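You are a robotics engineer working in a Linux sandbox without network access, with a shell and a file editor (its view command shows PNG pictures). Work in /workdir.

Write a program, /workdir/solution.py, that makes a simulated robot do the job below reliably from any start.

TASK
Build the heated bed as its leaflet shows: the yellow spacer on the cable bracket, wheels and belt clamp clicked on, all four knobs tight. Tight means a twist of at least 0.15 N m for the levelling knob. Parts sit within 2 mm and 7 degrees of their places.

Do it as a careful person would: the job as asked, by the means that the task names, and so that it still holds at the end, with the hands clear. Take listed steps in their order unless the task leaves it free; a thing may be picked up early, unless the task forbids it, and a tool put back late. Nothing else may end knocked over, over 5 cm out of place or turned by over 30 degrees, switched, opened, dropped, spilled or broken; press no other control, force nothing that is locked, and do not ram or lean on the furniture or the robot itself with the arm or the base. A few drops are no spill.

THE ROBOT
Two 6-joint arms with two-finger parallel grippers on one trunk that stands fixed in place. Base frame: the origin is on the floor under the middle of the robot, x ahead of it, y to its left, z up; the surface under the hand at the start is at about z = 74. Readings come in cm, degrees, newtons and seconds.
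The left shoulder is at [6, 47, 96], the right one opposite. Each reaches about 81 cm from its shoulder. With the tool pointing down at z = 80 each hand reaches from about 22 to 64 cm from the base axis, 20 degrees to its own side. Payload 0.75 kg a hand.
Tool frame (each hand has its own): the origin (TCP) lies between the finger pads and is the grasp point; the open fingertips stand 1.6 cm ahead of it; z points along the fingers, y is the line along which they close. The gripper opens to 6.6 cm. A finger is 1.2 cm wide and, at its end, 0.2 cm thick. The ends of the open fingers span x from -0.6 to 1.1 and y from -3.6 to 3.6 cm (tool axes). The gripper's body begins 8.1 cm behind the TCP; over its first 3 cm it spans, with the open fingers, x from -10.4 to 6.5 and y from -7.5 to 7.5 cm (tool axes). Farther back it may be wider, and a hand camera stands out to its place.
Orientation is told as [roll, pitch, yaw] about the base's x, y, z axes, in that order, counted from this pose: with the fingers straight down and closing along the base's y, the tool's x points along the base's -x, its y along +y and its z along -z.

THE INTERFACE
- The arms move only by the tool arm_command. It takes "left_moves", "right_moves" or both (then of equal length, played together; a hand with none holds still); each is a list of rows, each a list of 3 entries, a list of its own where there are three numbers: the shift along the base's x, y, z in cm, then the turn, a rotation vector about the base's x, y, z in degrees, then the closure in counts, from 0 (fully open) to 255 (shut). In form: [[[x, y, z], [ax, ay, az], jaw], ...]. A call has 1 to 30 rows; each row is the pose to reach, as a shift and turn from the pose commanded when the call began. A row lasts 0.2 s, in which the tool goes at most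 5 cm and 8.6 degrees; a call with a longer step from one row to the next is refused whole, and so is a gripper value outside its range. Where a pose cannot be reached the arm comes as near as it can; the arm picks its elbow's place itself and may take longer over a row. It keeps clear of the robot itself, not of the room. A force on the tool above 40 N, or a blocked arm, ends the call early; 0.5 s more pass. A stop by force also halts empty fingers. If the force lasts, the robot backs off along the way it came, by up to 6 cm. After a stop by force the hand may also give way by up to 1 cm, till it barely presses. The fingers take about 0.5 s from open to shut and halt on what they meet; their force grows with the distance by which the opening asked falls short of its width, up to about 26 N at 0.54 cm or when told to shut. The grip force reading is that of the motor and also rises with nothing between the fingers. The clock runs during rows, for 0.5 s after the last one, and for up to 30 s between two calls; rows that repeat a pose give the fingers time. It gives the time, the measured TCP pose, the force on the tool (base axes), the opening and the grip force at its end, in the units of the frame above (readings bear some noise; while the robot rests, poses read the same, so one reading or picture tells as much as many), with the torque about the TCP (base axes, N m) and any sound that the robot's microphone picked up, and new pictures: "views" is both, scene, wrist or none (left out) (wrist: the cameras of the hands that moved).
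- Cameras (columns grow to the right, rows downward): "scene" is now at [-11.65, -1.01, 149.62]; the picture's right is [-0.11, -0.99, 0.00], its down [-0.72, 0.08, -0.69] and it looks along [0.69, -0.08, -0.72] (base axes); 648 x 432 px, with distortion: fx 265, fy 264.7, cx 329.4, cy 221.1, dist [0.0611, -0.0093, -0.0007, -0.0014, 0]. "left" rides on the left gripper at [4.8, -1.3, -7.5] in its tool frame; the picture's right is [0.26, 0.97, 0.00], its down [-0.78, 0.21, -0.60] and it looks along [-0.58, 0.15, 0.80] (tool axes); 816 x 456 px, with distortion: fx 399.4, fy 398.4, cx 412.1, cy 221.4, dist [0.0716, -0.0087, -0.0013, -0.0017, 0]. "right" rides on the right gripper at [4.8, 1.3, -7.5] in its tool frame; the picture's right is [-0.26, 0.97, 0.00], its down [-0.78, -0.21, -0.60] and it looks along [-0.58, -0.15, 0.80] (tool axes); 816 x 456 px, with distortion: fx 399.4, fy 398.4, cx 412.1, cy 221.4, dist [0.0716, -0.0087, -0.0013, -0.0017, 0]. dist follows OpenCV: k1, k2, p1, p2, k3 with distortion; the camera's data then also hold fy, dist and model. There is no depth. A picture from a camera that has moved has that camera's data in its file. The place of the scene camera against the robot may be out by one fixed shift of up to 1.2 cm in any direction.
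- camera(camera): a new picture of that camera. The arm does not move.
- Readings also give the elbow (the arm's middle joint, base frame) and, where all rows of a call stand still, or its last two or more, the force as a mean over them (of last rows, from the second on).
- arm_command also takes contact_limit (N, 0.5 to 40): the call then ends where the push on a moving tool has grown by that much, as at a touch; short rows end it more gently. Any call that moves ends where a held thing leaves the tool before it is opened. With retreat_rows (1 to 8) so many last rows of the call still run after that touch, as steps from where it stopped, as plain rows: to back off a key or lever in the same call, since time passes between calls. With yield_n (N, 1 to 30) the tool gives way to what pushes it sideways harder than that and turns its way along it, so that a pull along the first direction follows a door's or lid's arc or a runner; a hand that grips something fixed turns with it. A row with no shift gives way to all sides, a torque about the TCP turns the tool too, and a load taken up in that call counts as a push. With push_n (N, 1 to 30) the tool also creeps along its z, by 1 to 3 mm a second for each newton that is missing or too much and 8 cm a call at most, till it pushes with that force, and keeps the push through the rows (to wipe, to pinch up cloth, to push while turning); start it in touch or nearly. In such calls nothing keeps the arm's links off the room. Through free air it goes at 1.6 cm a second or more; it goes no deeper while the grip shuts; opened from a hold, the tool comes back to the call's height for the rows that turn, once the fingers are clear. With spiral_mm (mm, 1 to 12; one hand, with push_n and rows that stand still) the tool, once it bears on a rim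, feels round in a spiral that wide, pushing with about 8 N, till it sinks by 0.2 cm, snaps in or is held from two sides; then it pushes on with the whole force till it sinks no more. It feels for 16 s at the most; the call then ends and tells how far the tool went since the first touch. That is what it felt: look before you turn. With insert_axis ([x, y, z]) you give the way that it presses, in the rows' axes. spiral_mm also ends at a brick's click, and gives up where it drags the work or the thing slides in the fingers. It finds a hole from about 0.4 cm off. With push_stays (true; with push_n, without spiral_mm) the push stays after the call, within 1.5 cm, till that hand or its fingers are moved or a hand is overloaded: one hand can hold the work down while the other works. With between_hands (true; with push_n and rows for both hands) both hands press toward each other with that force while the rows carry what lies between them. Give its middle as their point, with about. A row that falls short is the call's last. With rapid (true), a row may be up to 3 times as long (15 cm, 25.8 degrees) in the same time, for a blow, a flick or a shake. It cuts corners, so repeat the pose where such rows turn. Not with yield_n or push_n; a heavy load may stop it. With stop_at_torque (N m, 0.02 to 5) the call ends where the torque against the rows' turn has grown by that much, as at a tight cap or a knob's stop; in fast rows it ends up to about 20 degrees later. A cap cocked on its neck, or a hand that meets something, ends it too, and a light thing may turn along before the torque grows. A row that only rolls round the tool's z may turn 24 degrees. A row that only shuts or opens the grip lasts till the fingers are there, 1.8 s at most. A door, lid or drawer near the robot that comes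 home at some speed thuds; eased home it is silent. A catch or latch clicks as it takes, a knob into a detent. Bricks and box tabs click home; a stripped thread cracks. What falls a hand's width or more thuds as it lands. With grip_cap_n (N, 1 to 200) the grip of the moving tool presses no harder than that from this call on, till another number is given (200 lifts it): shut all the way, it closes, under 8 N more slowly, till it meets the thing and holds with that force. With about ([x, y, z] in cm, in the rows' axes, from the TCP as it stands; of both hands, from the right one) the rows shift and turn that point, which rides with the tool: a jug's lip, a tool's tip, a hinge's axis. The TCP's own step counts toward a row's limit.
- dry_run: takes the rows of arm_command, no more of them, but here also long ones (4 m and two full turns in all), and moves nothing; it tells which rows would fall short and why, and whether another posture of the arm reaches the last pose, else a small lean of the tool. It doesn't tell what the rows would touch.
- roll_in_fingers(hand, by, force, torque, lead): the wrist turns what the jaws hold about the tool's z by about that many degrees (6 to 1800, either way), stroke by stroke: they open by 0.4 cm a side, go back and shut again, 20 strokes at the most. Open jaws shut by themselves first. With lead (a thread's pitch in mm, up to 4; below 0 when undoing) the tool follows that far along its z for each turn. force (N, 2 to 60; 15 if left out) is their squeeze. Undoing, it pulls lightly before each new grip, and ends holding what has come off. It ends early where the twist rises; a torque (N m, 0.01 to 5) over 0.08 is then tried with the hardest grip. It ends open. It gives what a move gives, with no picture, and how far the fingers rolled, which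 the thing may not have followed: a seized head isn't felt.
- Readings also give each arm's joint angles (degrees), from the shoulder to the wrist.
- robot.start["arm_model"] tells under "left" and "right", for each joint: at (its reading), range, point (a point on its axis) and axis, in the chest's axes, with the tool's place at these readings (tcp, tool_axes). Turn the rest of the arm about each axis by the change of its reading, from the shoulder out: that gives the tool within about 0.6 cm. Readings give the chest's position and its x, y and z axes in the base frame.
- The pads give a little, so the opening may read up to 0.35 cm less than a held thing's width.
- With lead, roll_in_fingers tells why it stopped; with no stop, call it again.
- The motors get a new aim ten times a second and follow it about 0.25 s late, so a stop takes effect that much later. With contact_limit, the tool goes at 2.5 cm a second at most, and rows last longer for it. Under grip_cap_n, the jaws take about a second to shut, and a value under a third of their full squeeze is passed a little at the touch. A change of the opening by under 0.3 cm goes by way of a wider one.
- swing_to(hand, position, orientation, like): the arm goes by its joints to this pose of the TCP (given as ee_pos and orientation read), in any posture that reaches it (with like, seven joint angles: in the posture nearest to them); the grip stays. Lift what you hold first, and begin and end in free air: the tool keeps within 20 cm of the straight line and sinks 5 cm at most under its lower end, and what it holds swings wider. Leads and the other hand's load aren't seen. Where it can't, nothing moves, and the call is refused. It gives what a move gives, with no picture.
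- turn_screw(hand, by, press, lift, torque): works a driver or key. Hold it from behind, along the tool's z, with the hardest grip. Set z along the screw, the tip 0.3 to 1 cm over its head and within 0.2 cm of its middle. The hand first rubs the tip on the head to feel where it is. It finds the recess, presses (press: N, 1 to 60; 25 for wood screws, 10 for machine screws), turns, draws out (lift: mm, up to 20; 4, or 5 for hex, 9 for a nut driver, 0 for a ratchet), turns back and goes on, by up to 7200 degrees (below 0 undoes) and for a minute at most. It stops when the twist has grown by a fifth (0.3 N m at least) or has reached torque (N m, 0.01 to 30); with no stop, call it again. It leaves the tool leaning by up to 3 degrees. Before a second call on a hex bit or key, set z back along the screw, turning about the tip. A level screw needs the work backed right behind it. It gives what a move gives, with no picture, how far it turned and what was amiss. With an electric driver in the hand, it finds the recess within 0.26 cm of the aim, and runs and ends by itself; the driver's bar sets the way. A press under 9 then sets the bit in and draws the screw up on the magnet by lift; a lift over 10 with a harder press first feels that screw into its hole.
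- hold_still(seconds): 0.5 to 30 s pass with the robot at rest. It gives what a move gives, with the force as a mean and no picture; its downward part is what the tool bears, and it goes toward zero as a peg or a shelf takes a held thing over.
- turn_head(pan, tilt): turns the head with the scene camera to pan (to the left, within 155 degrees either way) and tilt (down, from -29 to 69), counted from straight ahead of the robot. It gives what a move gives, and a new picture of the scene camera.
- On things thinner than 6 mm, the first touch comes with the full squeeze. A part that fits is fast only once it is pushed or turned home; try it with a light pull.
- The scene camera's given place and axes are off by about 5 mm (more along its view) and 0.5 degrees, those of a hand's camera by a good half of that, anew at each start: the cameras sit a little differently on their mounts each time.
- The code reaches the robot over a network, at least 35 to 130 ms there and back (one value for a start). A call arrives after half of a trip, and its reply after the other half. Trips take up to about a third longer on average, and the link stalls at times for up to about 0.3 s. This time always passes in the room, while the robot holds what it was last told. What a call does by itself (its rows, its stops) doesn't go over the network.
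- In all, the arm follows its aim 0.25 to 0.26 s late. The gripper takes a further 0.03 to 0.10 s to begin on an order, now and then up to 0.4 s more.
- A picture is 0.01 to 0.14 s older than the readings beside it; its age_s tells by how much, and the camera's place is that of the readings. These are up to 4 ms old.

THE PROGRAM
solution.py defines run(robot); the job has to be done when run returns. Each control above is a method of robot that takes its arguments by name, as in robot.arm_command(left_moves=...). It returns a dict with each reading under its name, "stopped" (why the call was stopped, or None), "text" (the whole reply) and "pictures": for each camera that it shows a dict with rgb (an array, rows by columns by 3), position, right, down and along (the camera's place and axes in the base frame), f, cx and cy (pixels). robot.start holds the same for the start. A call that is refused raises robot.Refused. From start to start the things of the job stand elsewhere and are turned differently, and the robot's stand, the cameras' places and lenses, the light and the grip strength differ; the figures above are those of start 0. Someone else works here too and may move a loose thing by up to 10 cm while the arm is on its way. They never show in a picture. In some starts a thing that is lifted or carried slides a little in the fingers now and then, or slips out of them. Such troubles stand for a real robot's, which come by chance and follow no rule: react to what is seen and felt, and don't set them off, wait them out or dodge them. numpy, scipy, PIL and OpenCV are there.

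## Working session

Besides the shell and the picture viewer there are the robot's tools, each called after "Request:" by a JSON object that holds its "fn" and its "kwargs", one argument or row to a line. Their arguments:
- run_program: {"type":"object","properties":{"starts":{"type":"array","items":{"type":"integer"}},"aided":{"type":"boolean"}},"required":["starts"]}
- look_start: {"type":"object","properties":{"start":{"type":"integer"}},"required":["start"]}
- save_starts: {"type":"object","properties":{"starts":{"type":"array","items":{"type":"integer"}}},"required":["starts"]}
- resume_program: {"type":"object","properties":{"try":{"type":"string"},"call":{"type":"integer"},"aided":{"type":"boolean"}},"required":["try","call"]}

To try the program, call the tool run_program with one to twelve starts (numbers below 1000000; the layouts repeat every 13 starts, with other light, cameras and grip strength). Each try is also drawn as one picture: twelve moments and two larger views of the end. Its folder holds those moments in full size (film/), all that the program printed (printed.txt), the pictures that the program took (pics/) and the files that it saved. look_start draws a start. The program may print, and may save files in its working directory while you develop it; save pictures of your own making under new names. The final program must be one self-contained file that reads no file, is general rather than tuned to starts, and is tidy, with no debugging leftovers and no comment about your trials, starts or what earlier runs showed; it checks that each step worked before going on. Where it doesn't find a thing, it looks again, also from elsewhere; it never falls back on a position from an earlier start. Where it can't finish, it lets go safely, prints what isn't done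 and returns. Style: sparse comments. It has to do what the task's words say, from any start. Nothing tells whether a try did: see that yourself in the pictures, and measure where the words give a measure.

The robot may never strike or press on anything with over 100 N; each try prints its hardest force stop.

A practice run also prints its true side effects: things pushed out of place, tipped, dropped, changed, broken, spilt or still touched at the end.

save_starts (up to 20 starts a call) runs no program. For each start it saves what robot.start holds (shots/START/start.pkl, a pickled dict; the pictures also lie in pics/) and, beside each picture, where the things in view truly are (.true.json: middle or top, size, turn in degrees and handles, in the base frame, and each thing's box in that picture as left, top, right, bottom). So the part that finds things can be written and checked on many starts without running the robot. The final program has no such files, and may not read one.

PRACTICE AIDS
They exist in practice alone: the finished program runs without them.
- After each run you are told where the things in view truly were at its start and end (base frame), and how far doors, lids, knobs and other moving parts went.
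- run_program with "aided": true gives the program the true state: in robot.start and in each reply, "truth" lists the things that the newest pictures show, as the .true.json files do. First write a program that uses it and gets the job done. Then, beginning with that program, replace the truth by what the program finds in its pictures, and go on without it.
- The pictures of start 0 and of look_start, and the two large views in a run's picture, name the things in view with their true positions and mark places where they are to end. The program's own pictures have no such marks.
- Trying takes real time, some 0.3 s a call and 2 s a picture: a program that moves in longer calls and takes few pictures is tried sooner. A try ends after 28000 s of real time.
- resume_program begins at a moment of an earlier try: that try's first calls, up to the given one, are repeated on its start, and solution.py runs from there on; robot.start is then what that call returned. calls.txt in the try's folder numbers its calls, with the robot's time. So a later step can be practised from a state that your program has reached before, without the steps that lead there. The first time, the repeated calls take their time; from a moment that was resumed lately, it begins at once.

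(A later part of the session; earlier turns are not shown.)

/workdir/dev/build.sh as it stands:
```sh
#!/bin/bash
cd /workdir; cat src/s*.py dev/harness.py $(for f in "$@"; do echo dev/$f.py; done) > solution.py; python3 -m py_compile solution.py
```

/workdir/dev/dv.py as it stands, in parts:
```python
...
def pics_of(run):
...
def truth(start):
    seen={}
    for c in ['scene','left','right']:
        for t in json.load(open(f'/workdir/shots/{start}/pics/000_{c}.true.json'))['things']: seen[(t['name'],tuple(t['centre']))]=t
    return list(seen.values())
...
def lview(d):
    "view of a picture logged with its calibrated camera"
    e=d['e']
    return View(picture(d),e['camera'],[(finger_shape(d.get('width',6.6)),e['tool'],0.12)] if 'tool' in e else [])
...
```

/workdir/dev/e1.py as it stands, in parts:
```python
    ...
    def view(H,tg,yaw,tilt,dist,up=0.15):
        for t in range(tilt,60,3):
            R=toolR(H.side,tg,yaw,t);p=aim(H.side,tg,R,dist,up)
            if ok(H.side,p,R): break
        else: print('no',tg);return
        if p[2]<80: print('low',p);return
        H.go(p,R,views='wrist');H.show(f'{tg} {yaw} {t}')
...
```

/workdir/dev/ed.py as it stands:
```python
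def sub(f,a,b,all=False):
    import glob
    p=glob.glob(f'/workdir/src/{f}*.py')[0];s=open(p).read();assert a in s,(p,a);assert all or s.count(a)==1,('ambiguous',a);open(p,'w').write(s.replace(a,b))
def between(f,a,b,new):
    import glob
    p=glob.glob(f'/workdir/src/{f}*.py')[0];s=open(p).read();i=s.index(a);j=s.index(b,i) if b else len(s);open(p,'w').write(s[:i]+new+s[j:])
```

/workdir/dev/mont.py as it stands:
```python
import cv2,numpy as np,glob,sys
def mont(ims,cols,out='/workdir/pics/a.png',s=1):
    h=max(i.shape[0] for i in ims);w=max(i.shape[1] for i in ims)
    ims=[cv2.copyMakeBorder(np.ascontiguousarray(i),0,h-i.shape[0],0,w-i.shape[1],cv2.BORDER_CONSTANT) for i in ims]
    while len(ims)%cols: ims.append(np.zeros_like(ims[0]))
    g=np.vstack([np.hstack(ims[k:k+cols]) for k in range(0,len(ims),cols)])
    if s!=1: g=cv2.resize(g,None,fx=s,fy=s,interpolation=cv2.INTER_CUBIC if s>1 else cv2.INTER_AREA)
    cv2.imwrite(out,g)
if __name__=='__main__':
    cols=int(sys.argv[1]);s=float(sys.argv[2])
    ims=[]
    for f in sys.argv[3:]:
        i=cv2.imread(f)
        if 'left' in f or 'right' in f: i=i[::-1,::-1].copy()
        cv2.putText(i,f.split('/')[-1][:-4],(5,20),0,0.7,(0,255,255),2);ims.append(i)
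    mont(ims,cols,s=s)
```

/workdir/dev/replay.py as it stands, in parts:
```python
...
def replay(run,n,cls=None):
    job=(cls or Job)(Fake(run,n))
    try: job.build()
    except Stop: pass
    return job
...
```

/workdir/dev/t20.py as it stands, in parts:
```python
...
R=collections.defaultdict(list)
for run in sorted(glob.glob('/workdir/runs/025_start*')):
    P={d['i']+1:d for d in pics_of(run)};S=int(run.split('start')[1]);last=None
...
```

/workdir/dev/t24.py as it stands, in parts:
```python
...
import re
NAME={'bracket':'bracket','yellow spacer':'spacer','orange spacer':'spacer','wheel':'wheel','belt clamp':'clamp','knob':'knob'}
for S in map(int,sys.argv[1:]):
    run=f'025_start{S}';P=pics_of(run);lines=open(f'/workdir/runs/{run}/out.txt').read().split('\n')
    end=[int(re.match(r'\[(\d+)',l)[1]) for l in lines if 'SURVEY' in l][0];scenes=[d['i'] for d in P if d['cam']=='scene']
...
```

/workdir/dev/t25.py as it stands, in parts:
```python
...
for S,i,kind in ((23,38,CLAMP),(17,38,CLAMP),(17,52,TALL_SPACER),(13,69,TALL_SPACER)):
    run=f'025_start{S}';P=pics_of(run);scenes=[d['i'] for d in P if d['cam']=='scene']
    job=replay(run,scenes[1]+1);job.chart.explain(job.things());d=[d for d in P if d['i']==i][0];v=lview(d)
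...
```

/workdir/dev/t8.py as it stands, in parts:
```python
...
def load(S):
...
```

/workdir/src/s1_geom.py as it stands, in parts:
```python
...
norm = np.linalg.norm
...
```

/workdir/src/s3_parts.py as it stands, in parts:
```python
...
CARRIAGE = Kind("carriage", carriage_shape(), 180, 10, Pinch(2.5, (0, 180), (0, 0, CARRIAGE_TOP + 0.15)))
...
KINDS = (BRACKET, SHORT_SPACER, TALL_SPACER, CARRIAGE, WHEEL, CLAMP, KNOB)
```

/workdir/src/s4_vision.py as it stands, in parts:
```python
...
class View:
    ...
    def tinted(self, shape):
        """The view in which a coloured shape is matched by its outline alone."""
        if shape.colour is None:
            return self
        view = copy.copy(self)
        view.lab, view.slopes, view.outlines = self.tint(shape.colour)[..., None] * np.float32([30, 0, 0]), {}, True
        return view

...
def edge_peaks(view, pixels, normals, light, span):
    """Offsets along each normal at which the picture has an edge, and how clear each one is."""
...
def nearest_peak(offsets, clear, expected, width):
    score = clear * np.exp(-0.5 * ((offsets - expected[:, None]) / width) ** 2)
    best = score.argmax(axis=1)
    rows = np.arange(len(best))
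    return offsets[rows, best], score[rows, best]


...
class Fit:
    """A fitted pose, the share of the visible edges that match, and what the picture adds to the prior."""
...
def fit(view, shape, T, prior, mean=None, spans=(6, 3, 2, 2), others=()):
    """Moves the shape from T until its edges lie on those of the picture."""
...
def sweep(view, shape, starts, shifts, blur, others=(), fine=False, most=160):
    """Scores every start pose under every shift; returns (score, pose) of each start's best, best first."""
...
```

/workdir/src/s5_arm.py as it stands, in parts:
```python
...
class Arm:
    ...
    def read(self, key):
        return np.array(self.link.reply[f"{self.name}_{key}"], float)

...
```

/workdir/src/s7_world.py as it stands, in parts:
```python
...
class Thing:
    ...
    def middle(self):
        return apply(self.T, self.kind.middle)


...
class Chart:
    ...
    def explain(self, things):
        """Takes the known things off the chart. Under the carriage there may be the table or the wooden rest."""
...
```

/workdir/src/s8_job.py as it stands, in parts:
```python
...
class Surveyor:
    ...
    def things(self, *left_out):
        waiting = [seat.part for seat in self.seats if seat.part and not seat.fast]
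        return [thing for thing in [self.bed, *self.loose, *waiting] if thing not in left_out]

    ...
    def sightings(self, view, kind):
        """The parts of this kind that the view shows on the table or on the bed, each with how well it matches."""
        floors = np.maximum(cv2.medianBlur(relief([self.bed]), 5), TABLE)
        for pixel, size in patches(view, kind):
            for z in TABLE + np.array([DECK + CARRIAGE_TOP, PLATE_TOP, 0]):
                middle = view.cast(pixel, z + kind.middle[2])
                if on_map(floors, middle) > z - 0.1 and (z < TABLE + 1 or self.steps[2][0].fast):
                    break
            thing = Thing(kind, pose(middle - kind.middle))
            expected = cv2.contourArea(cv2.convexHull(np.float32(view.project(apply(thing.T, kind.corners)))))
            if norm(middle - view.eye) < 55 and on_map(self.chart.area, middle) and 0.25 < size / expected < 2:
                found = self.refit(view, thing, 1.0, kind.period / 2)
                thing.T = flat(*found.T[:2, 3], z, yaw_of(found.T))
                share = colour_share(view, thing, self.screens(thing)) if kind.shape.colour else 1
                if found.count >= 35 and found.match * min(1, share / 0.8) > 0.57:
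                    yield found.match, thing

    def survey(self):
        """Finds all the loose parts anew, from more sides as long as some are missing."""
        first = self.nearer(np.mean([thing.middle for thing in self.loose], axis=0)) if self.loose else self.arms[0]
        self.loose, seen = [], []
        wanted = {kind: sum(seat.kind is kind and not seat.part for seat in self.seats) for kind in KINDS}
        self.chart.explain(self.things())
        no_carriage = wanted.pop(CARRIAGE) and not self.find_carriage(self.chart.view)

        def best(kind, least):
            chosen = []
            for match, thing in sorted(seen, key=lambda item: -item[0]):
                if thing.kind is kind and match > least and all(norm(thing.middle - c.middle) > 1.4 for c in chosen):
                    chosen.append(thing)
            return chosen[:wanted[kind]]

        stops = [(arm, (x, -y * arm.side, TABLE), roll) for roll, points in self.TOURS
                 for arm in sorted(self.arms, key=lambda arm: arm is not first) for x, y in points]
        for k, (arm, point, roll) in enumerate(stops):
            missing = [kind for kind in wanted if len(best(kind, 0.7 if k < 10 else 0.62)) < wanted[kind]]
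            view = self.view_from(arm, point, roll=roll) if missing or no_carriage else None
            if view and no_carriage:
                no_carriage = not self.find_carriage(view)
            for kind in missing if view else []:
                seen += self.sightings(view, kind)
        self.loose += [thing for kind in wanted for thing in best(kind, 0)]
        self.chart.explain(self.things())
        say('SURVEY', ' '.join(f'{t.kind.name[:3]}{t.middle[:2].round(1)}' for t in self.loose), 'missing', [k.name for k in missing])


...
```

View /workdir/pics/a.png

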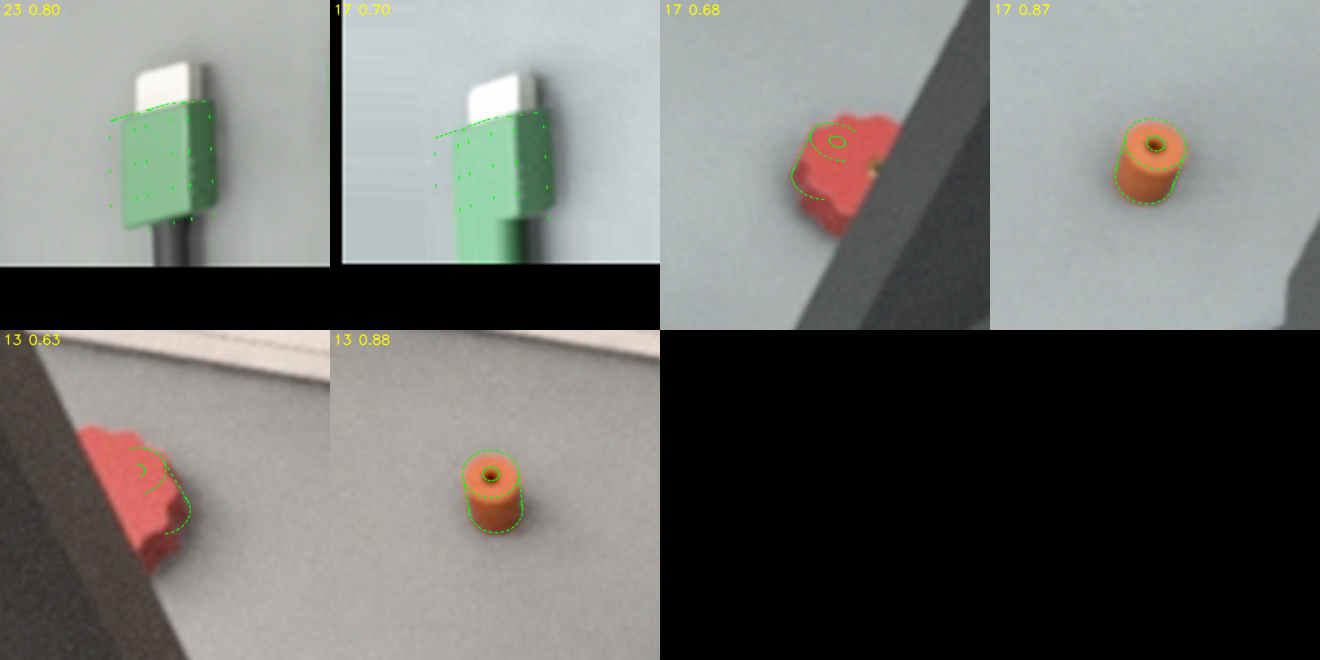

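```bash
cd /workdir/dev && cat > t26.py <<'EOF'
"rough and sharp matches of sightings in the survey views of batch 025"
from replay import *
import re,dv
NAME={'bracket':'bracket','yellow spacer':'spacer','orange spacer':'spacer','wheel':'wheel','belt clamp':'clamp','knob':'knob'}
last=[0,0]
def search(view, shape, starts, shifts, blur, prior, mean=None, others=()):
    rough = view.tinted(shape)
    swept = [T for _, T in sweep(rough, shape, starts, shifts, blur, others)[:1]]
    tries = [(starts[0], (3, 2, 2))] + [(T, (2.5 * blur + 3, 4, 3, 2, 2)) for T in starts[:1] + swept]
    best = max((fit(rough, shape, T, prior, mean, spans, others) for T, spans in tries), key=lambda found: found.match)
    last[:]=best.match,best.match
    if rough is not view and best.count:
        sharp = fit(view, shape, best.T, prior, mean, (2, 1.5, 1.5), others);last[1]=sharp.match
        best = Fit(sharp.T, max(best.match, min(sharp.match, 1.7 * best.match)), sharp.count)
    return best
dv.search=search;R=[]
for S in map(int,sys.argv[2:]):
    run=f'025_start{S}';P=pics_of(run);lines=open(f'/workdir/runs/{run}/out.txt').read().split('\n')
    end=[int(re.match(r'\[(\d+)',l)[1]) for l in lines if 'SURVEY' in l][0];scenes=[d['i'] for d in P if d['cam']=='scene']
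    job=replay(run,scenes[1]+1);tr=truth(S%13);job.chart.explain(job.things())
    for d in P:
        if scenes[1]<d['i']<end and d['cam']!='scene':
            v=lview(d)
            for kind in KINDS:
                if kind is CARRIAGE: continue
                for m,t in job.sightings(v,kind):
                    e=min(norm(np.array(x['centre'][:2])-t.middle[:2]) for x in tr if NAME[kind.name] in x['name'])
                    R.append((kind.name,S,d['i'],e,*last,m))
pickle.dump(R,open(sys.argv[1],'wb'))
EOF
export OMP_NUM_THREADS=1; (timeout 550 python3 t26.py /tmp/r1 13 14 15 16 17 18 > /tmp/a1 2>&1 & timeout 550 python3 t26.py /tmp/r2 19 20 21 22 23 25 > /tmp/a2 2>&1; wait); cat /tmp/a1 /tmp/a2; python3 - <<'EOF'
import pickle,numpy as np
R=pickle.load(open('/tmp/r1','rb'))+pickle.load(open('/tmp/r2','rb'))
for k in sorted({r[0] for r in R}):
    G=np.array([r[3:] for r in R if r[0]==k and r[3]<1.6]);print(k,len(G),'rough',np.percentile(G[:,1],[0,5,25,50]).round(2),'sharp',np.percentile(G[:,2],[0,5,25,50]).round(2),'bad',[np.round(r[4:6],2).tolist() for r in R if r[0]==k and r[3]>=1.6])
    print('    best sharp per start',[round(max(r[5] for r in R if r[0]==k and r[1]==S and r[3]<1.6),2) for S in sorted({r[1] for r in R if r[0]==k and r[3]<1.6})])
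EOF
```

```text
belt clamp 53 rough [0.6  0.65 0.72 0.77] sharp [0.45 0.55 0.61 0.66] bad [[0.7, 0.43], [0.63, 0.31], [0.57, 0.38], [0.6, 0.4], [0.8, 0.43]]
    best sharp per start [0.66, 0.82, 0.84, 0.81, 0.73, 0.87, 0.77, 0.84, 0.63, 0.77, 0.7, 0.68]
bracket 57 rough [0.78 0.82 0.85 0.87] sharp [0.4  0.71 0.77 0.81] bad []
    best sharp per start [0.88, 0.9, 0.86, 0.77, 0.84, 0.85, 0.9, 0.91, 0.84, 0.79, 0.79]
knob 162 rough [0.68 0.7  0.77 0.82] sharp [0.53 0.72 0.78 0.82] bad []
    best sharp per start [0.84, 0.88, 0.9, 0.84, 0.9, 0.86, 0.86, 0.92, 0.85, 0.88, 0.89, 0.92]
orange spacer 125 rough [0.69 0.75 0.86 0.89] sharp [0.78 0.82 0.87 0.9 ] bad [[0.63, 0.4], [0.68, 0.44]]
    best sharp per start [0.91, 0.93, 0.96, 0.89, 0.95, 0.93, 0.94, 0.93, 0.89, 0.94, 0.96, 0.94]
wheel 295 rough [0.6  0.65 0.7  0.72] sharp [0.6  0.65 0.7  0.72] bad []
    best sharp per start [0.77, 0.74, 0.82, 0.77, 0.85, 0.78, 0.77, 0.78, 0.79, 0.84, 0.87, 0.79]
yellow spacer 44 rough [0.64 0.72 0.8  0.84] sharp [0.79 0.86 0.89 0.91] bad []
    best sharp per start [0.91, 0.9, 0.93, 0.89, 0.95, 0.93, 0.97, 0.93, 0.89, 0.93, 0.94, 0.91]
```

```bash
cd /workdir/dev && python3 - <<'EOF'
from ed import *
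sub('s4',"Fit(sharp.T, max(best.match, min(sharp.match, 1.7 * best.match)), sharp.count)","Fit(sharp.T, min(sharp.match, 1.7 * best.match), sharp.count)")
sub('s8',"len(best(kind, 0.7 if k < 10 else 0.62))","len(best(kind, 0.67 if k < 10 else 0.6))")
sub('s8',"share / 0.8) > 0.57:","share / 0.8) > 0.55:")
EOF
cat > t27.py <<'EOF'
"sharp matches of tracks and seats in batch 025"
from dv import *
import re,collections
R=collections.defaultdict(list)
for run in sorted(glob.glob('/workdir/runs/025_start*')):
    P={d['i']+1:d for d in pics_of(run)};S=int(run.split('start')[1])
    for l in open(run+'/out.txt'):
        m=re.match(r'\[(\d+)\]\s+(track|SEAT) (the )?(\w+).*?\[(.*?)\] (\S+) (\d+)',l)
        if m:
            kind=[k for k in KINDS if k.name.startswith(m[4])][0];d=P[int(m[1])];v=lview(d);F=d['e']['fits'][-1];T=F[0]
            if kind.shape.colour is None: R[m[2],kind.name].append((float(m[6]),S,m[1]));continue
            # use the logged visible samples
            offs,clear=edge_peaks(v,F[3].astype(float),F[4].astype(float),np.zeros(len(F[3])),2.5);w=nearest_peak(offs,clear,np.zeros(len(offs)),.6)[1]
            R[m[2],kind.name].append((w.mean(),S,m[1]))
for k,r in sorted(R.items()): print(k,len(r),np.percentile([x[0] for x in r],[0,5,25,50]).round(2),[(round(x[0],2),x[1],x[2]) for x in sorted(r)[:3]])
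EOF
timeout 550 python3 t27.py
```

```text
('SEAT', 'bracket') 12 [0.66 0.67 0.74 0.82] [(np.float64(0.66), 18, '146'), (np.float64(0.68), 16, '173'), (np.float64(0.7), 18, '100')]
('SEAT', 'carriage') 7 [0.75 0.75 0.76 0.77] [(0.75, 18, '331'), (0.75, 19, '373'), (0.77, 23, '378')]
('SEAT', 'knob') 189 [0.66 0.69 0.71 0.72] [(np.float64(0.66), 21, '618'), (np.float64(0.67), 21, '608'), (np.float64(0.68), 21, '645')]
('SEAT', 'orange spacer') 31 [0.79 0.82 0.85 0.89] [(np.float64(0.79), 14, '280'), (np.float64(0.82), 20, '355'), (np.float64(0.82), 23, '316')]
('SEAT', 'yellow spacer') 10 [0.85 0.85 0.86 0.88] [(np.float64(0.85), 13, '137'), (np.float64(0.85), 14, '258'), (np.float64(0.86), 23, '335')]
('track', 'belt clamp') 13 [0.6  0.6  0.61 0.62] [(np.float64(0.6), 14, '490'), (np.float64(0.6), 20, '480'), (np.float64(0.6), 19, '472')]
('track', 'bracket') 26 [0.61 0.67 0.71 0.77] [(np.float64(0.61), 16, '122'), (np.float64(0.67), 18, '125'), (np.float64(0.67), 21, '99')]
('track', 'carriage') 20 [0.69 0.73 0.76 0.78] [(0.69, 20, '360'), (0.73, 14, '340'), (0.74, 20, '358')]
('track', 'knob') 82 [0.58 0.67 0.74 0.78] [(np.float64(0.58), 14, '1120'), (np.float64(0.67), 21, '914'), (np.float64(0.67), 21, '790')]
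('track', 'orange spacer') 47 [0.6  0.76 0.82 0.87] [(np.float64(0.6), 23, '243'), (np.float64(0.71), 19, '330'), (np.float64(0.76), 23, '187')]
('track', 'wheel') 45 [0.6  0.62 0.69 0.73] [(0.6, 19, '417'), (0.62, 14, '443'), (0.62, 19, '438')]
('track', 'yellow spacer') 50 [0.58 0.63 0.72 0.81] [(np.float64(0.58), 16, '315'), (np.float64(0.61), 16, '381'), (np.float64(0.62), 16, '268')]
```

```bash
cd /workdir && dev/build.sh w
```

```text
(no output)
```

Request:
{"fn": "run_program", "kwargs": {
  "starts": [26,27,28,29,30,31,32,33,34,35,36,37]
}}

```text
start 26: the program ran to its end; ended at 1460 s after 782 calls; force stops 0; side effects: none; picture: runs/026_start26/film.png
truly, at the start (base frame, cm): heated bed plate middle [36.0, 4.5, 75.8], turned -91.0 degrees; cable bracket middle [53.1, 14.9, 74.7], turned -87.0 degrees; short bed spacer middle [57.4, 9.3, 74.7], turned -109.0 degrees; tall bed spacer middle [60.5, -21.2, 74.9], turned -31.0 degrees; tall bed spacer middle [52.4, 4.3, 74.9], turned 23.0 degrees; tall bed spacer middle [47.6, -18.6, 74.9], turned -135.0 degrees; bed carriage middle [44.9, 32.7, 76.2], turned -95.0 degrees; rail wheel middle [43.4, -12.3, 74.5], turned -124.0 degrees; rail wheel middle [34.3, -12.8, 74.5], turned 86.0 degrees; rail wheel middle [49.9, -24.6, 74.5], turned -108.0 degrees; rail wheel middle [43.2, -26.3, 74.5], turned -156.0 degrees; belt clamp middle [54.5, -28.5, 74.7], turned -38.0 degrees; levelling knob middle [26.0, -23.7, 74.7], turned -173.0 degrees; levelling knob middle [24.5, -33.2, 74.7], turned 155.0 degrees; levelling knob middle [60.3, -7.2, 74.7], turned 77.0 degrees; levelling knob middle [37.8, -37.1, 74.7], turned -100.0 degrees
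truly, at the end (base frame, cm): heated bed plate middle [35.3, 5.1, 75.8], turned -96.0 degrees; cable bracket middle [46.4, 10.9, 75.0], turned -96.0 degrees; bed carriage middle [35.3, 5.1, 77.1], turned -96.0 degrees; rail wheel middle [31.7, 8.6, 77.7], turned -115.0 degrees; rail wheel middle [39.0, 1.6, 77.7], turned 94.0 degrees; rail wheel middle [39.6, 7.7, 77.7], turned 126.0 degrees; rail wheel middle [31.0, 2.4, 77.7], turned -131.0 degrees; belt clamp middle [35.3, 5.1, 77.2], turned -96.0 degrees; levelling knob middle [42.9, -4.3, 77.2], turned 148.0 degrees; levelling knob middle [44.6, 12.6, 77.2], turned 8.0 degrees; levelling knob middle [27.7, 14.4, 77.2], turned 74.0 degrees; levelling knob middle [26.0, -2.5, 77.2], turned -91.0 degrees; green lead middle [32.4, 49.0, 74.3]; white lead middle [32.4, 60.5, 74.3]; green plug middle [43.3, 51.4, 74.5], turned -90.0 degrees; green plug middle [43.3, 46.6, 74.5], turned -90.0 degrees
The bed is built.

start 27: the program ran to its end; ended at 1702 s after 1012 calls; force stops 0; side effects: none; picture: runs/026_start27/film.png
truly, at the start (base frame, cm): heated bed plate middle [39.9, -0.9, 75.8], turned -92.0 degrees; cable bracket middle [59.4, 18.6, 74.7], turned -22.0 degrees; short bed spacer middle [62.6, -17.3, 74.7], turned -178.0 degrees; tall bed spacer middle [60.8, -12.6, 74.9], turned 35.0 degrees; tall bed spacer middle [49.2, -20.9, 74.9], turned -75.0 degrees; tall bed spacer middle [49.9, -28.2, 74.9], turned 167.0 degrees; bed carriage middle [41.4, 27.9, 76.4], turned 77.0 degrees; rail wheel middle [23.7, -4.6, 74.5], turned -8.0 degrees; rail wheel middle [41.2, -29.0, 74.5], turned 65.0 degrees; rail wheel middle [63.5, -23.9, 74.5], turned -21.0 degrees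; rail wheel middle [45.6, -34.4, 74.5], turned 99.0 degrees; belt clamp middle [37.6, -22.2, 74.7], turned -159.0 degrees; levelling knob middle [23.8, -19.3, 74.7], turned -105.0 degrees; levelling knob middle [25.8, -28.9, 74.7], turned -66.0 degrees; levelling knob middle [34.4, -34.0, 74.7], turned -98.0 degrees; levelling knob middle [57.0, -25.6, 74.7], turned -58.0 degrees
truly, at the end (base frame, cm): heated bed plate middle [40.0, -0.4, 75.8], turned -96.0 degrees; cable bracket middle [51.1, 5.4, 75.0], turned -97.0 degrees; bed carriage middle [39.9, -0.4, 77.1], turned -96.0 degrees; rail wheel middle [44.3, 2.3, 77.7], turned -29.0 degrees; rail wheel middle [43.6, -3.9, 77.7], turned 74.0 degrees; rail wheel middle [35.6, -3.0, 77.7], turned 18.0 degrees; rail wheel middle [36.3, 3.2, 77.7], turned 138.0 degrees; belt clamp middle [39.9, -0.4, 77.2], turned 84.0 degrees; levelling knob middle [30.6, -7.9, 77.2], turned 167.0 degrees; levelling knob middle [49.4, 7.1, 77.2], turned 163.0 degrees; levelling knob middle [32.5, 9.0, 77.2], turned 178.0 degrees; levelling knob middle [47.5, -9.8, 77.2], turned -63.0 degrees; green lead middle [32.4, 49.0, 74.3]; white lead middle [32.4, 60.5, 74.3]; green plug middle [43.3, 51.4, 74.5], turned -90.0 degrees; green plug middle [43.3, 46.6, 74.5], turned -90.0 degrees
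The bed is built.

start 28: the program ran to its end; ended at 1734 s after 869 calls; force stops 0; side effects: none; picture: runs/026_start28/film.png
truly, at the start (base frame, cm): heated bed plate middle [42.4, 3.1, 75.8], turned -97.0 degrees; cable bracket middle [60.1, 13.2, 74.7], turned -170.0 degrees; short bed spacer middle [35.5, -25.7, 74.7], turned 27.0 degrees; tall bed spacer middle [61.5, -21.0, 74.9], turned 123.0 degrees; tall bed spacer middle [48.7, -15.7, 74.9], turned -102.0 degrees; tall bed spacer middle [62.2, -15.5, 74.9], turned 62.0 degrees; bed carriage middle [45.9, 28.8, 75.0], turned -178.0 degrees; rail wheel middle [57.0, -19.4, 74.5], turned 29.0 degrees; rail wheel middle [25.2, -22.7, 74.5], turned 127.0 degrees; rail wheel middle [60.1, -9.7, 74.5], turned 78.0 degrees; rail wheel middle [49.6, -32.3, 74.5], turned -29.0 degrees; belt clamp middle [59.6, 4.4, 74.7], turned -49.0 degrees; levelling knob middle [36.6, -32.6, 74.7], turned 60.0 degrees; levelling knob middle [41.0, -17.1, 74.7], turned 95.0 degrees; levelling knob middle [48.9, -23.0, 74.7], turned 60.0 degrees; levelling knob middle [71.0, -23.2, 74.7], turned 169.0 degrees
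truly, at the end (base frame, cm): heated bed plate middle [39.3, 0.2, 75.8], turned -101.0 degrees; cable bracket middle [50.9, 5.0, 75.0], turned -102.0 degrees; bed carriage middle [39.2, 0.3, 77.1], turned 79.0 degrees; rail wheel middle [43.8, 2.5, 77.7], turned 48.0 degrees; rail wheel middle [42.5, -3.6, 77.7], turned 117.0 degrees; rail wheel middle [35.9, 4.1, 77.7], turned 111.0 degrees; rail wheel middle [34.7, -2.0, 77.7], turned 4.0 degrees; belt clamp middle [39.2, 0.3, 77.2], turned -101.0 degrees; levelling knob middle [29.3, -6.5, 77.2], turned -7.0 degrees; levelling knob middle [49.3, 6.8, 77.2], turned -51.0 degrees; levelling knob middle [45.9, -9.8, 77.2], turned -70.0 degrees; levelling knob middle [32.7, 10.2, 77.2], turned 42.0 degrees; green lead middle [37.4, 49.0, 74.3]; white lead middle [37.4, 60.5, 74.3]; new hotend middle [15.8, -68.2, 76.4], turned -180.0 degrees; hotend rest middle [13.0, -67.5, 75.2], turned 180.0 degrees
Trouble: the knob is not where it was seen
The bed is built.

start 29: the program ran to its end; ended at 1400 s after 718 calls; force stops 0; side effects: none; picture: runs/026_start29/film.png
truly, at the start (base frame, cm): heated bed plate middle [45.4, 5.2, 75.8], turned -83.0 degrees; cable bracket middle [54.0, 30.9, 74.7], turned 91.0 degrees; short bed spacer middle [55.6, -35.4, 74.7], turned 107.0 degrees; tall bed spacer middle [56.9, -23.8, 74.9], turned -48.0 degrees; tall bed spacer middle [39.8, -33.4, 74.9], turned -142.0 degrees; tall bed spacer middle [62.0, 0.7, 74.9], turned 118.0 degrees; bed carriage middle [40.8, 34.3, 76.5], turned 120.0 degrees; rail wheel middle [67.4, -21.2, 74.5], turned -56.0 degrees; rail wheel middle [50.9, -31.3, 74.5], turned -98.0 degrees; rail wheel middle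 [62.9, -18.9, 74.5], turned 169.0 degrees; rail wheel middle [27.3, -14.6, 74.5], turned 165.0 degrees; belt clamp middle [52.0, -25.5, 74.7], turned 51.0 degrees; levelling knob middle [49.3, -17.1, 74.7], turned 146.0 degrees; levelling knob middle [27.4, -31.4, 74.7], turned 168.0 degrees; levelling knob middle [45.2, -25.9, 74.7], turned 102.0 degrees; levelling knob middle [36.2, -26.5, 74.7], turned -103.0 degrees
truly, at the end (base frame, cm): heated bed plate middle [38.0, 0.1, 75.8], turned -90.0 degrees; cable bracket middle [48.4, 7.1, 75.0], turned -90.0 degrees; short bed spacer middle [46.5, 8.6, 75.3], turned -163.0 degrees; bed carriage middle [38.0, 0.2, 77.1], turned 90.0 degrees; rail wheel middle [34.0, 3.3, 77.7], turned -12.0 degrees; rail wheel middle [41.9, -3.0, 77.7], turned -67.0 degrees; rail wheel middle [33.9, -2.9, 77.7], turned -173.0 degrees; rail wheel middle [42.0, 3.2, 77.7], turned 151.0 degrees; belt clamp middle [38.0, 0.2, 77.2], turned 89.0 degrees; levelling knob middle [49.3, -17.1, 74.7], turned 146.0 degrees; levelling knob middle [27.4, -31.4, 74.7], turned 168.0 degrees; levelling knob middle [46.5, -8.4, 77.2], turned 67.0 degrees; levelling knob middle [29.1, 0.1, 75.0], turned -120.0 degrees; green lead middle [37.5, 49.0, 74.3]; white lead middle [37.4, 60.5, 74.3]; new hotend middle [15.8, -68.2, 76.4], turned -180.0 degrees
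Trouble: the fingers missed the orange spacer
Trouble: the knob is not where it was seen
Trouble: the knob is not where it was seen
Trouble: the knob is not where it was seen
Trouble: the knob is not where it was seen
Trouble: the knob is not where it was seen
Trouble: the knob is not where it was seen
Trouble: the knob is not where it was seen
Trouble: the knob is not where it was seen
Not done: knob 1, knob 3, knob 4

start 30: the program ran to its end; ended at 1638 s after 817 calls; force stops 0; side effects: none; picture: runs/026_start30/film.png
truly, at the start (base frame, cm): heated bed plate middle [40.0, 5.0, 75.8], turned -87.0 degrees; cable bracket middle [57.8, 25.9, 74.7], turned -100.0 degrees; short bed spacer middle [59.3, -18.8, 74.7], turned -122.0 degrees; tall bed spacer middle [57.1, -0.1, 74.9], turned -177.0 degrees; tall bed spacer middle [60.6, -24.1, 74.9], turned 1.0 degrees; tall bed spacer middle [31.3, -30.8, 74.9], turned 91.0 degrees; bed carriage middle [51.8, 29.9, 75.9], turned 96.0 degrees; rail wheel middle [51.5, -26.4, 74.5], turned -92.0 degrees; rail wheel middle [30.4, -26.1, 74.5], turned 99.0 degrees; rail wheel middle [30.2, -17.8, 74.5], turned 9.0 degrees; rail wheel middle [32.2, -11.8, 74.5], turned -177.0 degrees; belt clamp middle [36.4, -31.0, 74.7], turned 96.0 degrees; levelling knob middle [59.9, -12.7, 74.7], turned 52.0 degrees; levelling knob middle [41.7, -21.9, 74.7], turned 46.0 degrees; levelling knob middle [46.4, -13.5, 74.7], turned -65.0 degrees; levelling knob middle [44.3, -30.2, 74.7], turned 67.0 degrees
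truly, at the end (base frame, cm): heated bed plate middle [38.6, 1.0, 75.8], turned -93.0 degrees; cable bracket middle [49.4, 7.6, 75.0], turned -93.0 degrees; bed carriage middle [38.7, 1.1, 77.1], turned 87.0 degrees; rail wheel middle [42.8, 4.0, 77.7], turned -64.0 degrees; rail wheel middle [42.5, -2.2, 77.7], turned 156.0 degrees; rail wheel middle [34.5, -1.8, 77.7], turned 21.0 degrees; rail wheel middle [34.8, 4.4, 77.7], turned 165.0 degrees; belt clamp middle [38.7, 1.1, 77.2], turned -92.0 degrees; levelling knob middle [30.5, 9.9, 77.2], turned 52.0 degrees; levelling knob middle [47.5, 9.1, 77.2], turned -75.0 degrees; levelling knob middle [46.7, -7.9, 77.2], turned -88.0 degrees; levelling knob middle [29.8, -7.1, 77.2], turned 65.0 degrees; green lead middle [37.4, 49.0, 74.3]; white lead middle [37.4, 60.5, 74.3]; new hotend middle [15.8, -68.2, 76.4], turned -180.0 degrees; hotend rest middle [13.0, -67.5, 75.2], turned 180.0 degrees
The bed is built.

start 31: the program ran to its end; ended at 1582 s after 749 calls; force stops 0; side effects: none; picture: runs/026_start31/film.png
truly, at the start (base frame, cm): heated bed plate middle [38.3, 0.8, 75.8], turned -171.0 degrees; cable bracket middle [62.0, 22.4, 74.7], turned 107.0 degrees; short bed spacer middle [61.7, -14.5, 74.7], turned -88.0 degrees; tall bed spacer middle [62.2, -11.0, 74.9], turned -180.0 degrees; tall bed spacer middle [33.6, -16.7, 74.9], turned 140.0 degrees; tall bed spacer middle [52.4, -31.6, 74.9], turned -112.0 degrees; bed carriage middle [43.8, 29.8, 76.7], turned 115.0 degrees; rail wheel middle [61.9, 6.3, 74.5], turned 65.0 degrees; rail wheel middle [42.3, -33.7, 74.5], turned 127.0 degrees; rail wheel middle [45.4, -17.2, 74.5], turned 143.0 degrees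; rail wheel middle [46.6, -23.9, 74.5], turned 13.0 degrees; belt clamp middle [37.0, -38.7, 74.7], turned 48.0 degrees; levelling knob middle [56.9, -4.9, 74.7], turned -121.0 degrees; levelling knob middle [29.6, -33.0, 74.7], turned -118.0 degrees; levelling knob middle [55.9, -20.0, 74.7], turned -70.0 degrees; levelling knob middle [35.0, -21.8, 74.7], turned 179.0 degrees
truly, at the end (base frame, cm): heated bed plate middle [37.4, 0.1, 75.8], turned -172.0 degrees; cable bracket middle [45.8, -9.2, 75.0], turned -172.0 degrees; tall bed spacer middle [30.2, -9.5, 75.2], turned -71.0 degrees; bed carriage middle [37.4, 0.1, 77.1], turned -172.0 degrees; rail wheel middle [33.8, 3.6, 77.7], turned 43.0 degrees; rail wheel middle [34.9, -4.3, 77.7], turned 163.0 degrees; rail wheel middle [39.9, 4.5, 77.7], turned 165.0 degrees; rail wheel middle [41.1, -3.4, 77.7], turned 36.0 degrees; belt clamp middle [37.4, 0.1, 77.2], turned -172.0 degrees; levelling knob middle [27.8, 7.3, 77.2], turned -103.0 degrees; levelling knob middle [44.6, 9.8, 77.2], turned -168.0 degrees; levelling knob middle [30.2, -9.5, 77.2], turned -80.0 degrees; levelling knob middle [47.0, -7.1, 77.2], turned 116.0 degrees; white lead middle [37.4, 55.5, 74.3]; green lead middle [37.4, 44.0, 74.3]; white plug middle [48.3, 53.1, 74.5], turned -90.0 degrees
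The bed is built.

start 32: the program ran to its end; ended at 1833 s after 888 calls; force stops 0; side effects: none; picture: runs/026_start32/film.png
truly, at the start (base frame, cm): heated bed plate middle [44.0, 1.0, 75.8], turned -90.0 degrees; cable bracket middle [60.2, 23.2, 74.7], turned -141.0 degrees; short bed spacer middle [39.6, -28.9, 74.7], turned 141.0 degrees; tall bed spacer middle [33.3, -28.2, 74.9], turned 142.0 degrees; tall bed spacer middle [44.4, -25.9, 74.9], turned 87.0 degrees; tall bed spacer middle [28.7, -27.0, 74.9], turned 10.0 degrees; bed carriage middle [39.4, 30.4, 76.5], turned -136.0 degrees; rail wheel middle [58.1, -25.4, 74.5], turned 156.0 degrees; rail wheel middle [59.7, -20.8, 74.5], turned -33.0 degrees; rail wheel middle [27.3, -5.8, 74.5], turned 72.0 degrees; rail wheel middle [46.4, -14.5, 74.5], turned 108.0 degrees; belt clamp middle [62.4, 15.5, 74.7], turned -73.0 degrees; levelling knob middle [30.5, -19.0, 74.7], turned -102.0 degrees; levelling knob middle [39.9, -18.0, 74.7], turned 55.0 degrees; levelling knob middle [27.2, 5.5, 74.7], turned -129.0 degrees; levelling knob middle [60.9, -10.1, 74.7], turned 148.0 degrees
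truly, at the end (base frame, cm): heated bed plate middle [38.9, 2.4, 75.8], turned -98.0 degrees; cable bracket middle [50.2, 7.8, 75.0], turned -98.0 degrees; bed carriage middle [38.9, 2.4, 77.1], turned 82.0 degrees; rail wheel middle [34.5, -0.1, 77.7], turned -151.0 degrees; rail wheel middle [35.3, 6.1, 77.7], turned 3.0 degrees; rail wheel middle [42.4, -1.2, 77.7], turned 61.0 degrees; rail wheel middle [43.3, 4.9, 77.7], turned 54.0 degrees; belt clamp middle [38.9, 2.4, 77.2], turned -98.0 degrees; levelling knob middle [29.3, -4.9, 77.2], turned 127.0 degrees; levelling knob middle [46.1, -7.2, 77.2], turned 2.0 degrees; levelling knob middle [48.5, 9.6, 77.2], turned 159.0 degrees; levelling knob middle [31.7, 12.0, 77.2], turned 73.0 degrees; green lead middle [37.4, 49.0, 74.3]; white lead middle [37.4, 60.5, 74.3]; new hotend middle [15.8, -68.2, 76.4], turned -180.0 degrees; hotend rest middle [13.0, -67.5, 75.2], turned 180.0 degrees
The bed is built.

start 33: the program ran to its end; ended at 1758 s after 886 calls; force stops 0; side effects: none; picture: runs/026_start33/film.png
truly, at the start (base frame, cm): heated bed plate middle [44.0, -9.0, 75.8], turned -90.0 degrees; cable bracket middle [62.4, 6.7, 74.7], turned -19.0 degrees; short bed spacer middle [63.2, -20.9, 74.7], turned -103.0 degrees; tall bed spacer middle [64.5, -30.3, 74.9], turned 61.0 degrees; tall bed spacer middle [49.2, -40.1, 74.9], turned 157.0 degrees; tall bed spacer middle [60.4, -3.8, 74.9], turned 147.0 degrees; bed carriage middle [55.1, 19.3, 76.5], turned 26.0 degrees; rail wheel middle [66.3, -14.3, 74.5], turned 71.0 degrees; rail wheel middle [65.1, -39.4, 74.5], turned 164.0 degrees; rail wheel middle [49.6, -24.5, 74.5], turned 103.0 degrees;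 rail wheel middle [42.2, -35.9, 74.5], turned -150.0 degrees; belt clamp middle [56.1, -37.0, 74.7], turned 145.0 degrees; levelling knob middle [27.7, -25.2, 74.7], turned 98.0 degrees; levelling knob middle [38.4, -27.1, 74.7], turned -76.0 degrees; levelling knob middle [55.7, -28.3, 74.7], turned -159.0 degrees; levelling knob middle [33.0, -40.7, 74.7], turned 58.0 degrees
truly, at the end (base frame, cm): heated bed plate middle [36.3, -2.0, 75.8], turned -92.0 degrees; cable bracket middle [47.0, 4.6, 75.0], turned -93.0 degrees; bed carriage middle [36.2, -2.0, 77.1], turned -92.0 degrees; rail wheel middle [32.1, -5.0, 77.7], turned 95.0 degrees; rail wheel middle [32.4, 1.2, 77.7], turned -154.0 degrees; rail wheel middle [40.1, -5.2, 77.7], turned 116.0 degrees; rail wheel middle [40.3, 1.0, 77.7], turned -122.0 degrees; belt clamp middle [36.2, -2.0, 77.2], turned 88.0 degrees; levelling knob middle [45.1, 6.2, 77.2], turned -48.0 degrees; levelling knob middle [44.5, -10.8, 77.2], turned -91.0 degrees; levelling knob middle [27.5, -10.3, 77.2], turned -120.0 degrees; levelling knob middle [28.1, 6.7, 77.2], turned 90.0 degrees; white lead middle [37.4, 50.5, 74.3]; green lead middle [37.4, 39.0, 74.3]; white plug middle [48.3, 52.9, 74.5], turned -90.0 degrees; white plug middle [48.3, 48.1, 74.5], turned -90.0 degrees
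Trouble: the left arm stopped: stopped in row 4 (left hand): the held thing left the tool; the commanded pose is now the measured one
The bed is built.

start 34: the program ran to its end; ended at 1847 s after 875 calls; force stops 0; side effects: none; picture: runs/026_start34/film.png
truly, at the start (base frame, cm): heated bed plate middle [44.0, 1.0, 75.8], turned -90.0 degrees; cable bracket middle [64.5, 30.6, 74.7], turned -28.0 degrees; short bed spacer middle [37.0, -33.3, 74.7], turned 147.0 degrees; tall bed spacer middle [43.2, -19.9, 74.9], turned -126.0 degrees; tall bed spacer middle [55.3, -24.0, 74.9], turned 125.0 degrees; tall bed spacer middle [50.6, -30.1, 74.9], turned 58.0 degrees; bed carriage middle [39.0, 29.7, 76.8], turned -159.0 degrees; rail wheel middle [56.2, -15.4, 74.5], turned -76.0 degrees; rail wheel middle [63.6, 4.7, 74.5], turned 14.0 degrees; rail wheel middle [51.0, -16.2, 74.5], turned -31.0 degrees; rail wheel middle [59.4, -7.8, 74.5], turned 67.0 degrees; belt clamp middle [64.2, -28.0, 74.7], turned 24.0 degrees; levelling knob middle [28.1, -11.3, 74.7], turned -84.0 degrees; levelling knob middle [42.7, -25.8, 74.7], turned -93.0 degrees; levelling knob middle [31.2, -23.1, 74.7], turned -114.0 degrees; levelling knob middle [28.8, -31.6, 74.7], turned 54.0 degrees
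truly, at the end (base frame, cm): heated bed plate middle [40.2, 3.3, 75.8], turned -97.0 degrees; cable bracket middle [51.3, 9.0, 75.0], turned -97.0 degrees; bed carriage middle [40.2, 3.3, 77.1], turned 83.0 degrees; rail wheel middle [44.5, 5.9, 77.7], turned -128.0 degrees; rail wheel middle [36.6, 6.9, 77.7], turned -115.0 degrees; rail wheel middle [43.7, -0.2, 77.7], turned -8.0 degrees; rail wheel middle [35.8, 0.7, 77.7], turned 90.0 degrees; belt clamp middle [40.2, 3.3, 77.2], turned 83.0 degrees; levelling knob middle [49.6, 10.7, 77.2], turned 132.0 degrees; levelling knob middle [32.8, 12.8, 77.2], turned 165.0 degrees; levelling knob middle [30.7, -4.1, 77.2], turned -150.0 degrees; levelling knob middle [47.6, -6.2, 77.2], turned 25.0 degrees; green lead middle [37.4, 49.0, 74.3]; white lead middle [37.4, 60.5, 74.3]; new hotend middle [15.8, -68.2, 76.4], turned -180.0 degrees; green plug middle [48.3, 51.4, 74.5], turned -90.0 degrees
The bed is built.

start 35: the program ran to its end; ended at 1657 s after 1054 calls; force stops 0; side effects: none; picture: runs/026_start35/film.png
truly, at the start (base frame, cm): heated bed plate middle [39.0, -4.0, 75.8], turned -90.0 degrees; cable bracket middle [57.9, 15.4, 74.7], turned 124.0 degrees; short bed spacer middle [22.3, -37.9, 74.7], turned 143.0 degrees; tall bed spacer middle [60.4, -20.1, 74.9], turned 19.0 degrees; tall bed spacer middle [36.4, -29.5, 74.9], turned 8.0 degrees; tall bed spacer middle [55.3, -27.2, 74.9], turned 63.0 degrees; bed carriage middle [39.4, 24.1, 76.4], turned 83.0 degrees; rail wheel middle [58.9, -32.1, 74.5], turned -84.0 degrees; rail wheel middle [35.5, -20.5, 74.5], turned -138.0 degrees; rail wheel middle [55.7, -2.8, 74.5], turned 38.0 degrees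; rail wheel middle [54.9, -8.3, 74.5], turned 57.0 degrees; belt clamp middle [52.7, -21.1, 74.7], turned -73.0 degrees; levelling knob middle [22.7, -14.8, 74.7], turned -172.0 degrees; levelling knob middle [44.5, -31.2, 74.7], turned -172.0 degrees; levelling knob middle [27.9, -31.4, 74.7], turned -50.0 degrees; levelling knob middle [43.3, -21.5, 74.7], turned 165.0 degrees
truly, at the end (base frame, cm): heated bed plate middle [35.8, -3.1, 75.8], turned -87.0 degrees; cable bracket middle [45.7, 4.6, 75.0], turned -86.0 degrees; bed carriage middle [35.8, -3.1, 77.1], turned 93.0 degrees; rail wheel middle [39.9, -6.0, 77.7], turned -50.0 degrees; rail wheel middle [39.6, 0.2, 77.7], turned -118.0 degrees; rail wheel middle [31.9, -6.4, 77.7], turned 57.0 degrees; rail wheel middle [31.6, -0.2, 77.7], turned 75.0 degrees; belt clamp middle [35.8, -3.1, 77.2], turned -87.0 degrees; levelling knob middle [27.8, -12.1, 77.2], turned -115.0 degrees; levelling knob middle [44.8, -11.0, 77.2], turned -175.0 degrees; levelling knob middle [26.8, 4.9, 77.2], turned 67.0 degrees; levelling knob middle [43.7, 5.9, 77.2], turned 50.0 degrees; white lead middle [32.4, 55.5, 74.3]; green lead middle [32.4, 44.0, 74.3]; white plug middle [43.3, 53.1, 74.5], turned -90.0 degrees; white plug middle [43.3, 57.9, 74.5], turned -90.0 degrees
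The bed is built.

start 36: the program ran to its end; ended at 1615 s after 785 calls; force stops 0; side effects: none; picture: runs/026_start36/film.png
truly, at the start (base frame, cm): heated bed plate middle [40.4, -4.1, 75.8], turned 86.0 degrees; cable bracket middle [62.3, 4.3, 74.7], turned -165.0 degrees; short bed spacer middle [57.2, -18.2, 74.7], turned -94.0 degrees; tall bed spacer middle [62.5, -12.1, 74.9], turned 103.0 degrees; tall bed spacer middle [29.7, -24.1, 74.9], turned 138.0 degrees; tall bed spacer middle [46.2, -38.2, 74.9], turned -36.0 degrees; bed carriage middle [52.6, 22.5, 76.0], turned 93.0 degrees; rail wheel middle [35.9, -25.6, 74.5], turned -14.0 degrees; rail wheel middle [47.2, -43.4, 74.5], turned -95.0 degrees; rail wheel middle [29.7, -39.2, 74.5], turned 159.0 degrees; rail wheel middle [50.5, -33.6, 74.5], turned -40.0 degrees; belt clamp middle [70.4, -35.7, 74.7], turned 129.0 degrees; levelling knob middle [45.1, -27.2, 74.7], turned -114.0 degrees; levelling knob middle [35.8, -35.2, 74.7], turned -71.0 degrees; levelling knob middle [63.5, -20.6, 74.7], turned 149.0 degrees; levelling knob middle [55.4, -40.9, 74.7], turned -97.0 degrees
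truly, at the end (base frame, cm): heated bed plate middle [37.9, -2.9, 75.8], turned 82.0 degrees; cable bracket middle [26.6, -8.4, 75.0], turned 82.0 degrees; bed carriage middle [37.8, -2.8, 77.1], turned 82.0 degrees; rail wheel middle [33.4, -5.4, 77.7], turned 14.0 degrees; rail wheel middle [34.3, 0.8, 77.7], turned -43.0 degrees; rail wheel middle [41.4, -6.5, 77.7], turned -165.0 degrees; rail wheel middle [42.2, -0.3, 77.7], turned -3.0 degrees; belt clamp middle [37.8, -2.8, 77.2], turned 83.0 degrees; levelling knob middle [30.7, 6.7, 77.2], turned 144.0 degrees; levelling knob middle [47.5, 4.3, 77.2], turned 175.0 degrees; levelling knob middle [28.3, -10.1, 77.2], turned -176.0 degrees; levelling knob middle [45.1, -12.5, 77.2], turned -97.0 degrees; white lead middle [37.4, 50.5, 74.3]; green lead middle [37.4, 39.0, 74.3]; white plug middle [48.3, 52.9, 74.5], turned -90.0 degrees; white plug middle [48.3, 48.1, 74.5], turned -90.0 degrees
Trouble: orange spacer 2 has not gone all the way down
The bed is built.

start 37: the program ran to its end; ended at 1610 s after 829 calls; force stops 0; side effects: none; picture: runs/026_start37/film.png
truly, at the start (base frame, cm): heated bed plate middle [44.0, -4.0, 75.8], turned -90.0 degrees; cable bracket middle [57.5, 16.9, 74.7], turned 57.0 degrees; short bed spacer middle [59.7, -33.7, 74.7], turned -74.0 degrees; tall bed spacer middle [52.9, -29.5, 74.9], turned -2.0 degrees; tall bed spacer middle [59.6, -5.6, 74.9], turned -145.0 degrees; tall bed spacer middle [27.3, -4.7, 74.9], turned 79.0 degrees; bed carriage middle [42.7, 25.3, 76.8], turned -14.0 degrees; rail wheel middle [46.4, -36.0, 74.5], turned -87.0 degrees; rail wheel middle [32.3, -36.2, 74.5], turned -165.0 degrees;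 rail wheel middle [62.0, -17.2, 74.5], turned 63.0 degrees; rail wheel middle [42.5, -22.2, 74.5], turned -20.0 degrees; belt clamp middle [63.3, -29.0, 74.7], turned 69.0 degrees; levelling knob middle [31.0, -27.2, 74.7], turned 96.0 degrees; levelling knob middle [25.0, -13.1, 74.7], turned 61.0 degrees; levelling knob middle [55.2, -21.6, 74.7], turned 16.0 degrees; levelling knob middle [39.0, -31.2, 74.7], turned -90.0 degrees
truly, at the end (base frame, cm): heated bed plate middle [38.6, 0.4, 75.8], turned -92.0 degrees; cable bracket middle [49.3, 7.0, 75.0], turned -93.0 degrees; bed carriage middle [38.6, 0.5, 77.1], turned -92.0 degrees; rail wheel middle [42.4, -2.8, 77.7], turned -63.0 degrees; rail wheel middle [34.4, -2.5, 77.7], turned -138.0 degrees; rail wheel middle [34.7, 3.7, 77.7], turned 91.0 degrees; rail wheel middle [42.7, 3.4, 77.7], turned -8.0 degrees; belt clamp middle [38.6, 0.5, 77.2], turned 88.0 degrees; levelling knob middle [47.4, 8.6, 77.2], turned -40.0 degrees; levelling knob middle [46.7, -8.4, 77.2], turned 25.0 degrees; levelling knob middle [29.7, -7.7, 77.2], turned -22.0 degrees; levelling knob middle [30.4, 9.3, 77.2], turned -159.0 degrees; white lead middle [37.4, 55.5, 74.3]; green lead middle [37.4, 44.0, 74.3]; new hotend middle [15.8, -73.2, 76.4], turned -180.0 degrees; white plug middle [48.3, 53.1, 74.5], turned -90.0 degrees
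Trouble: the right arm stopped: stopped in row 4 (right hand): the held thing left the tool; the commanded pose is now the measured one
The bed is built.
```

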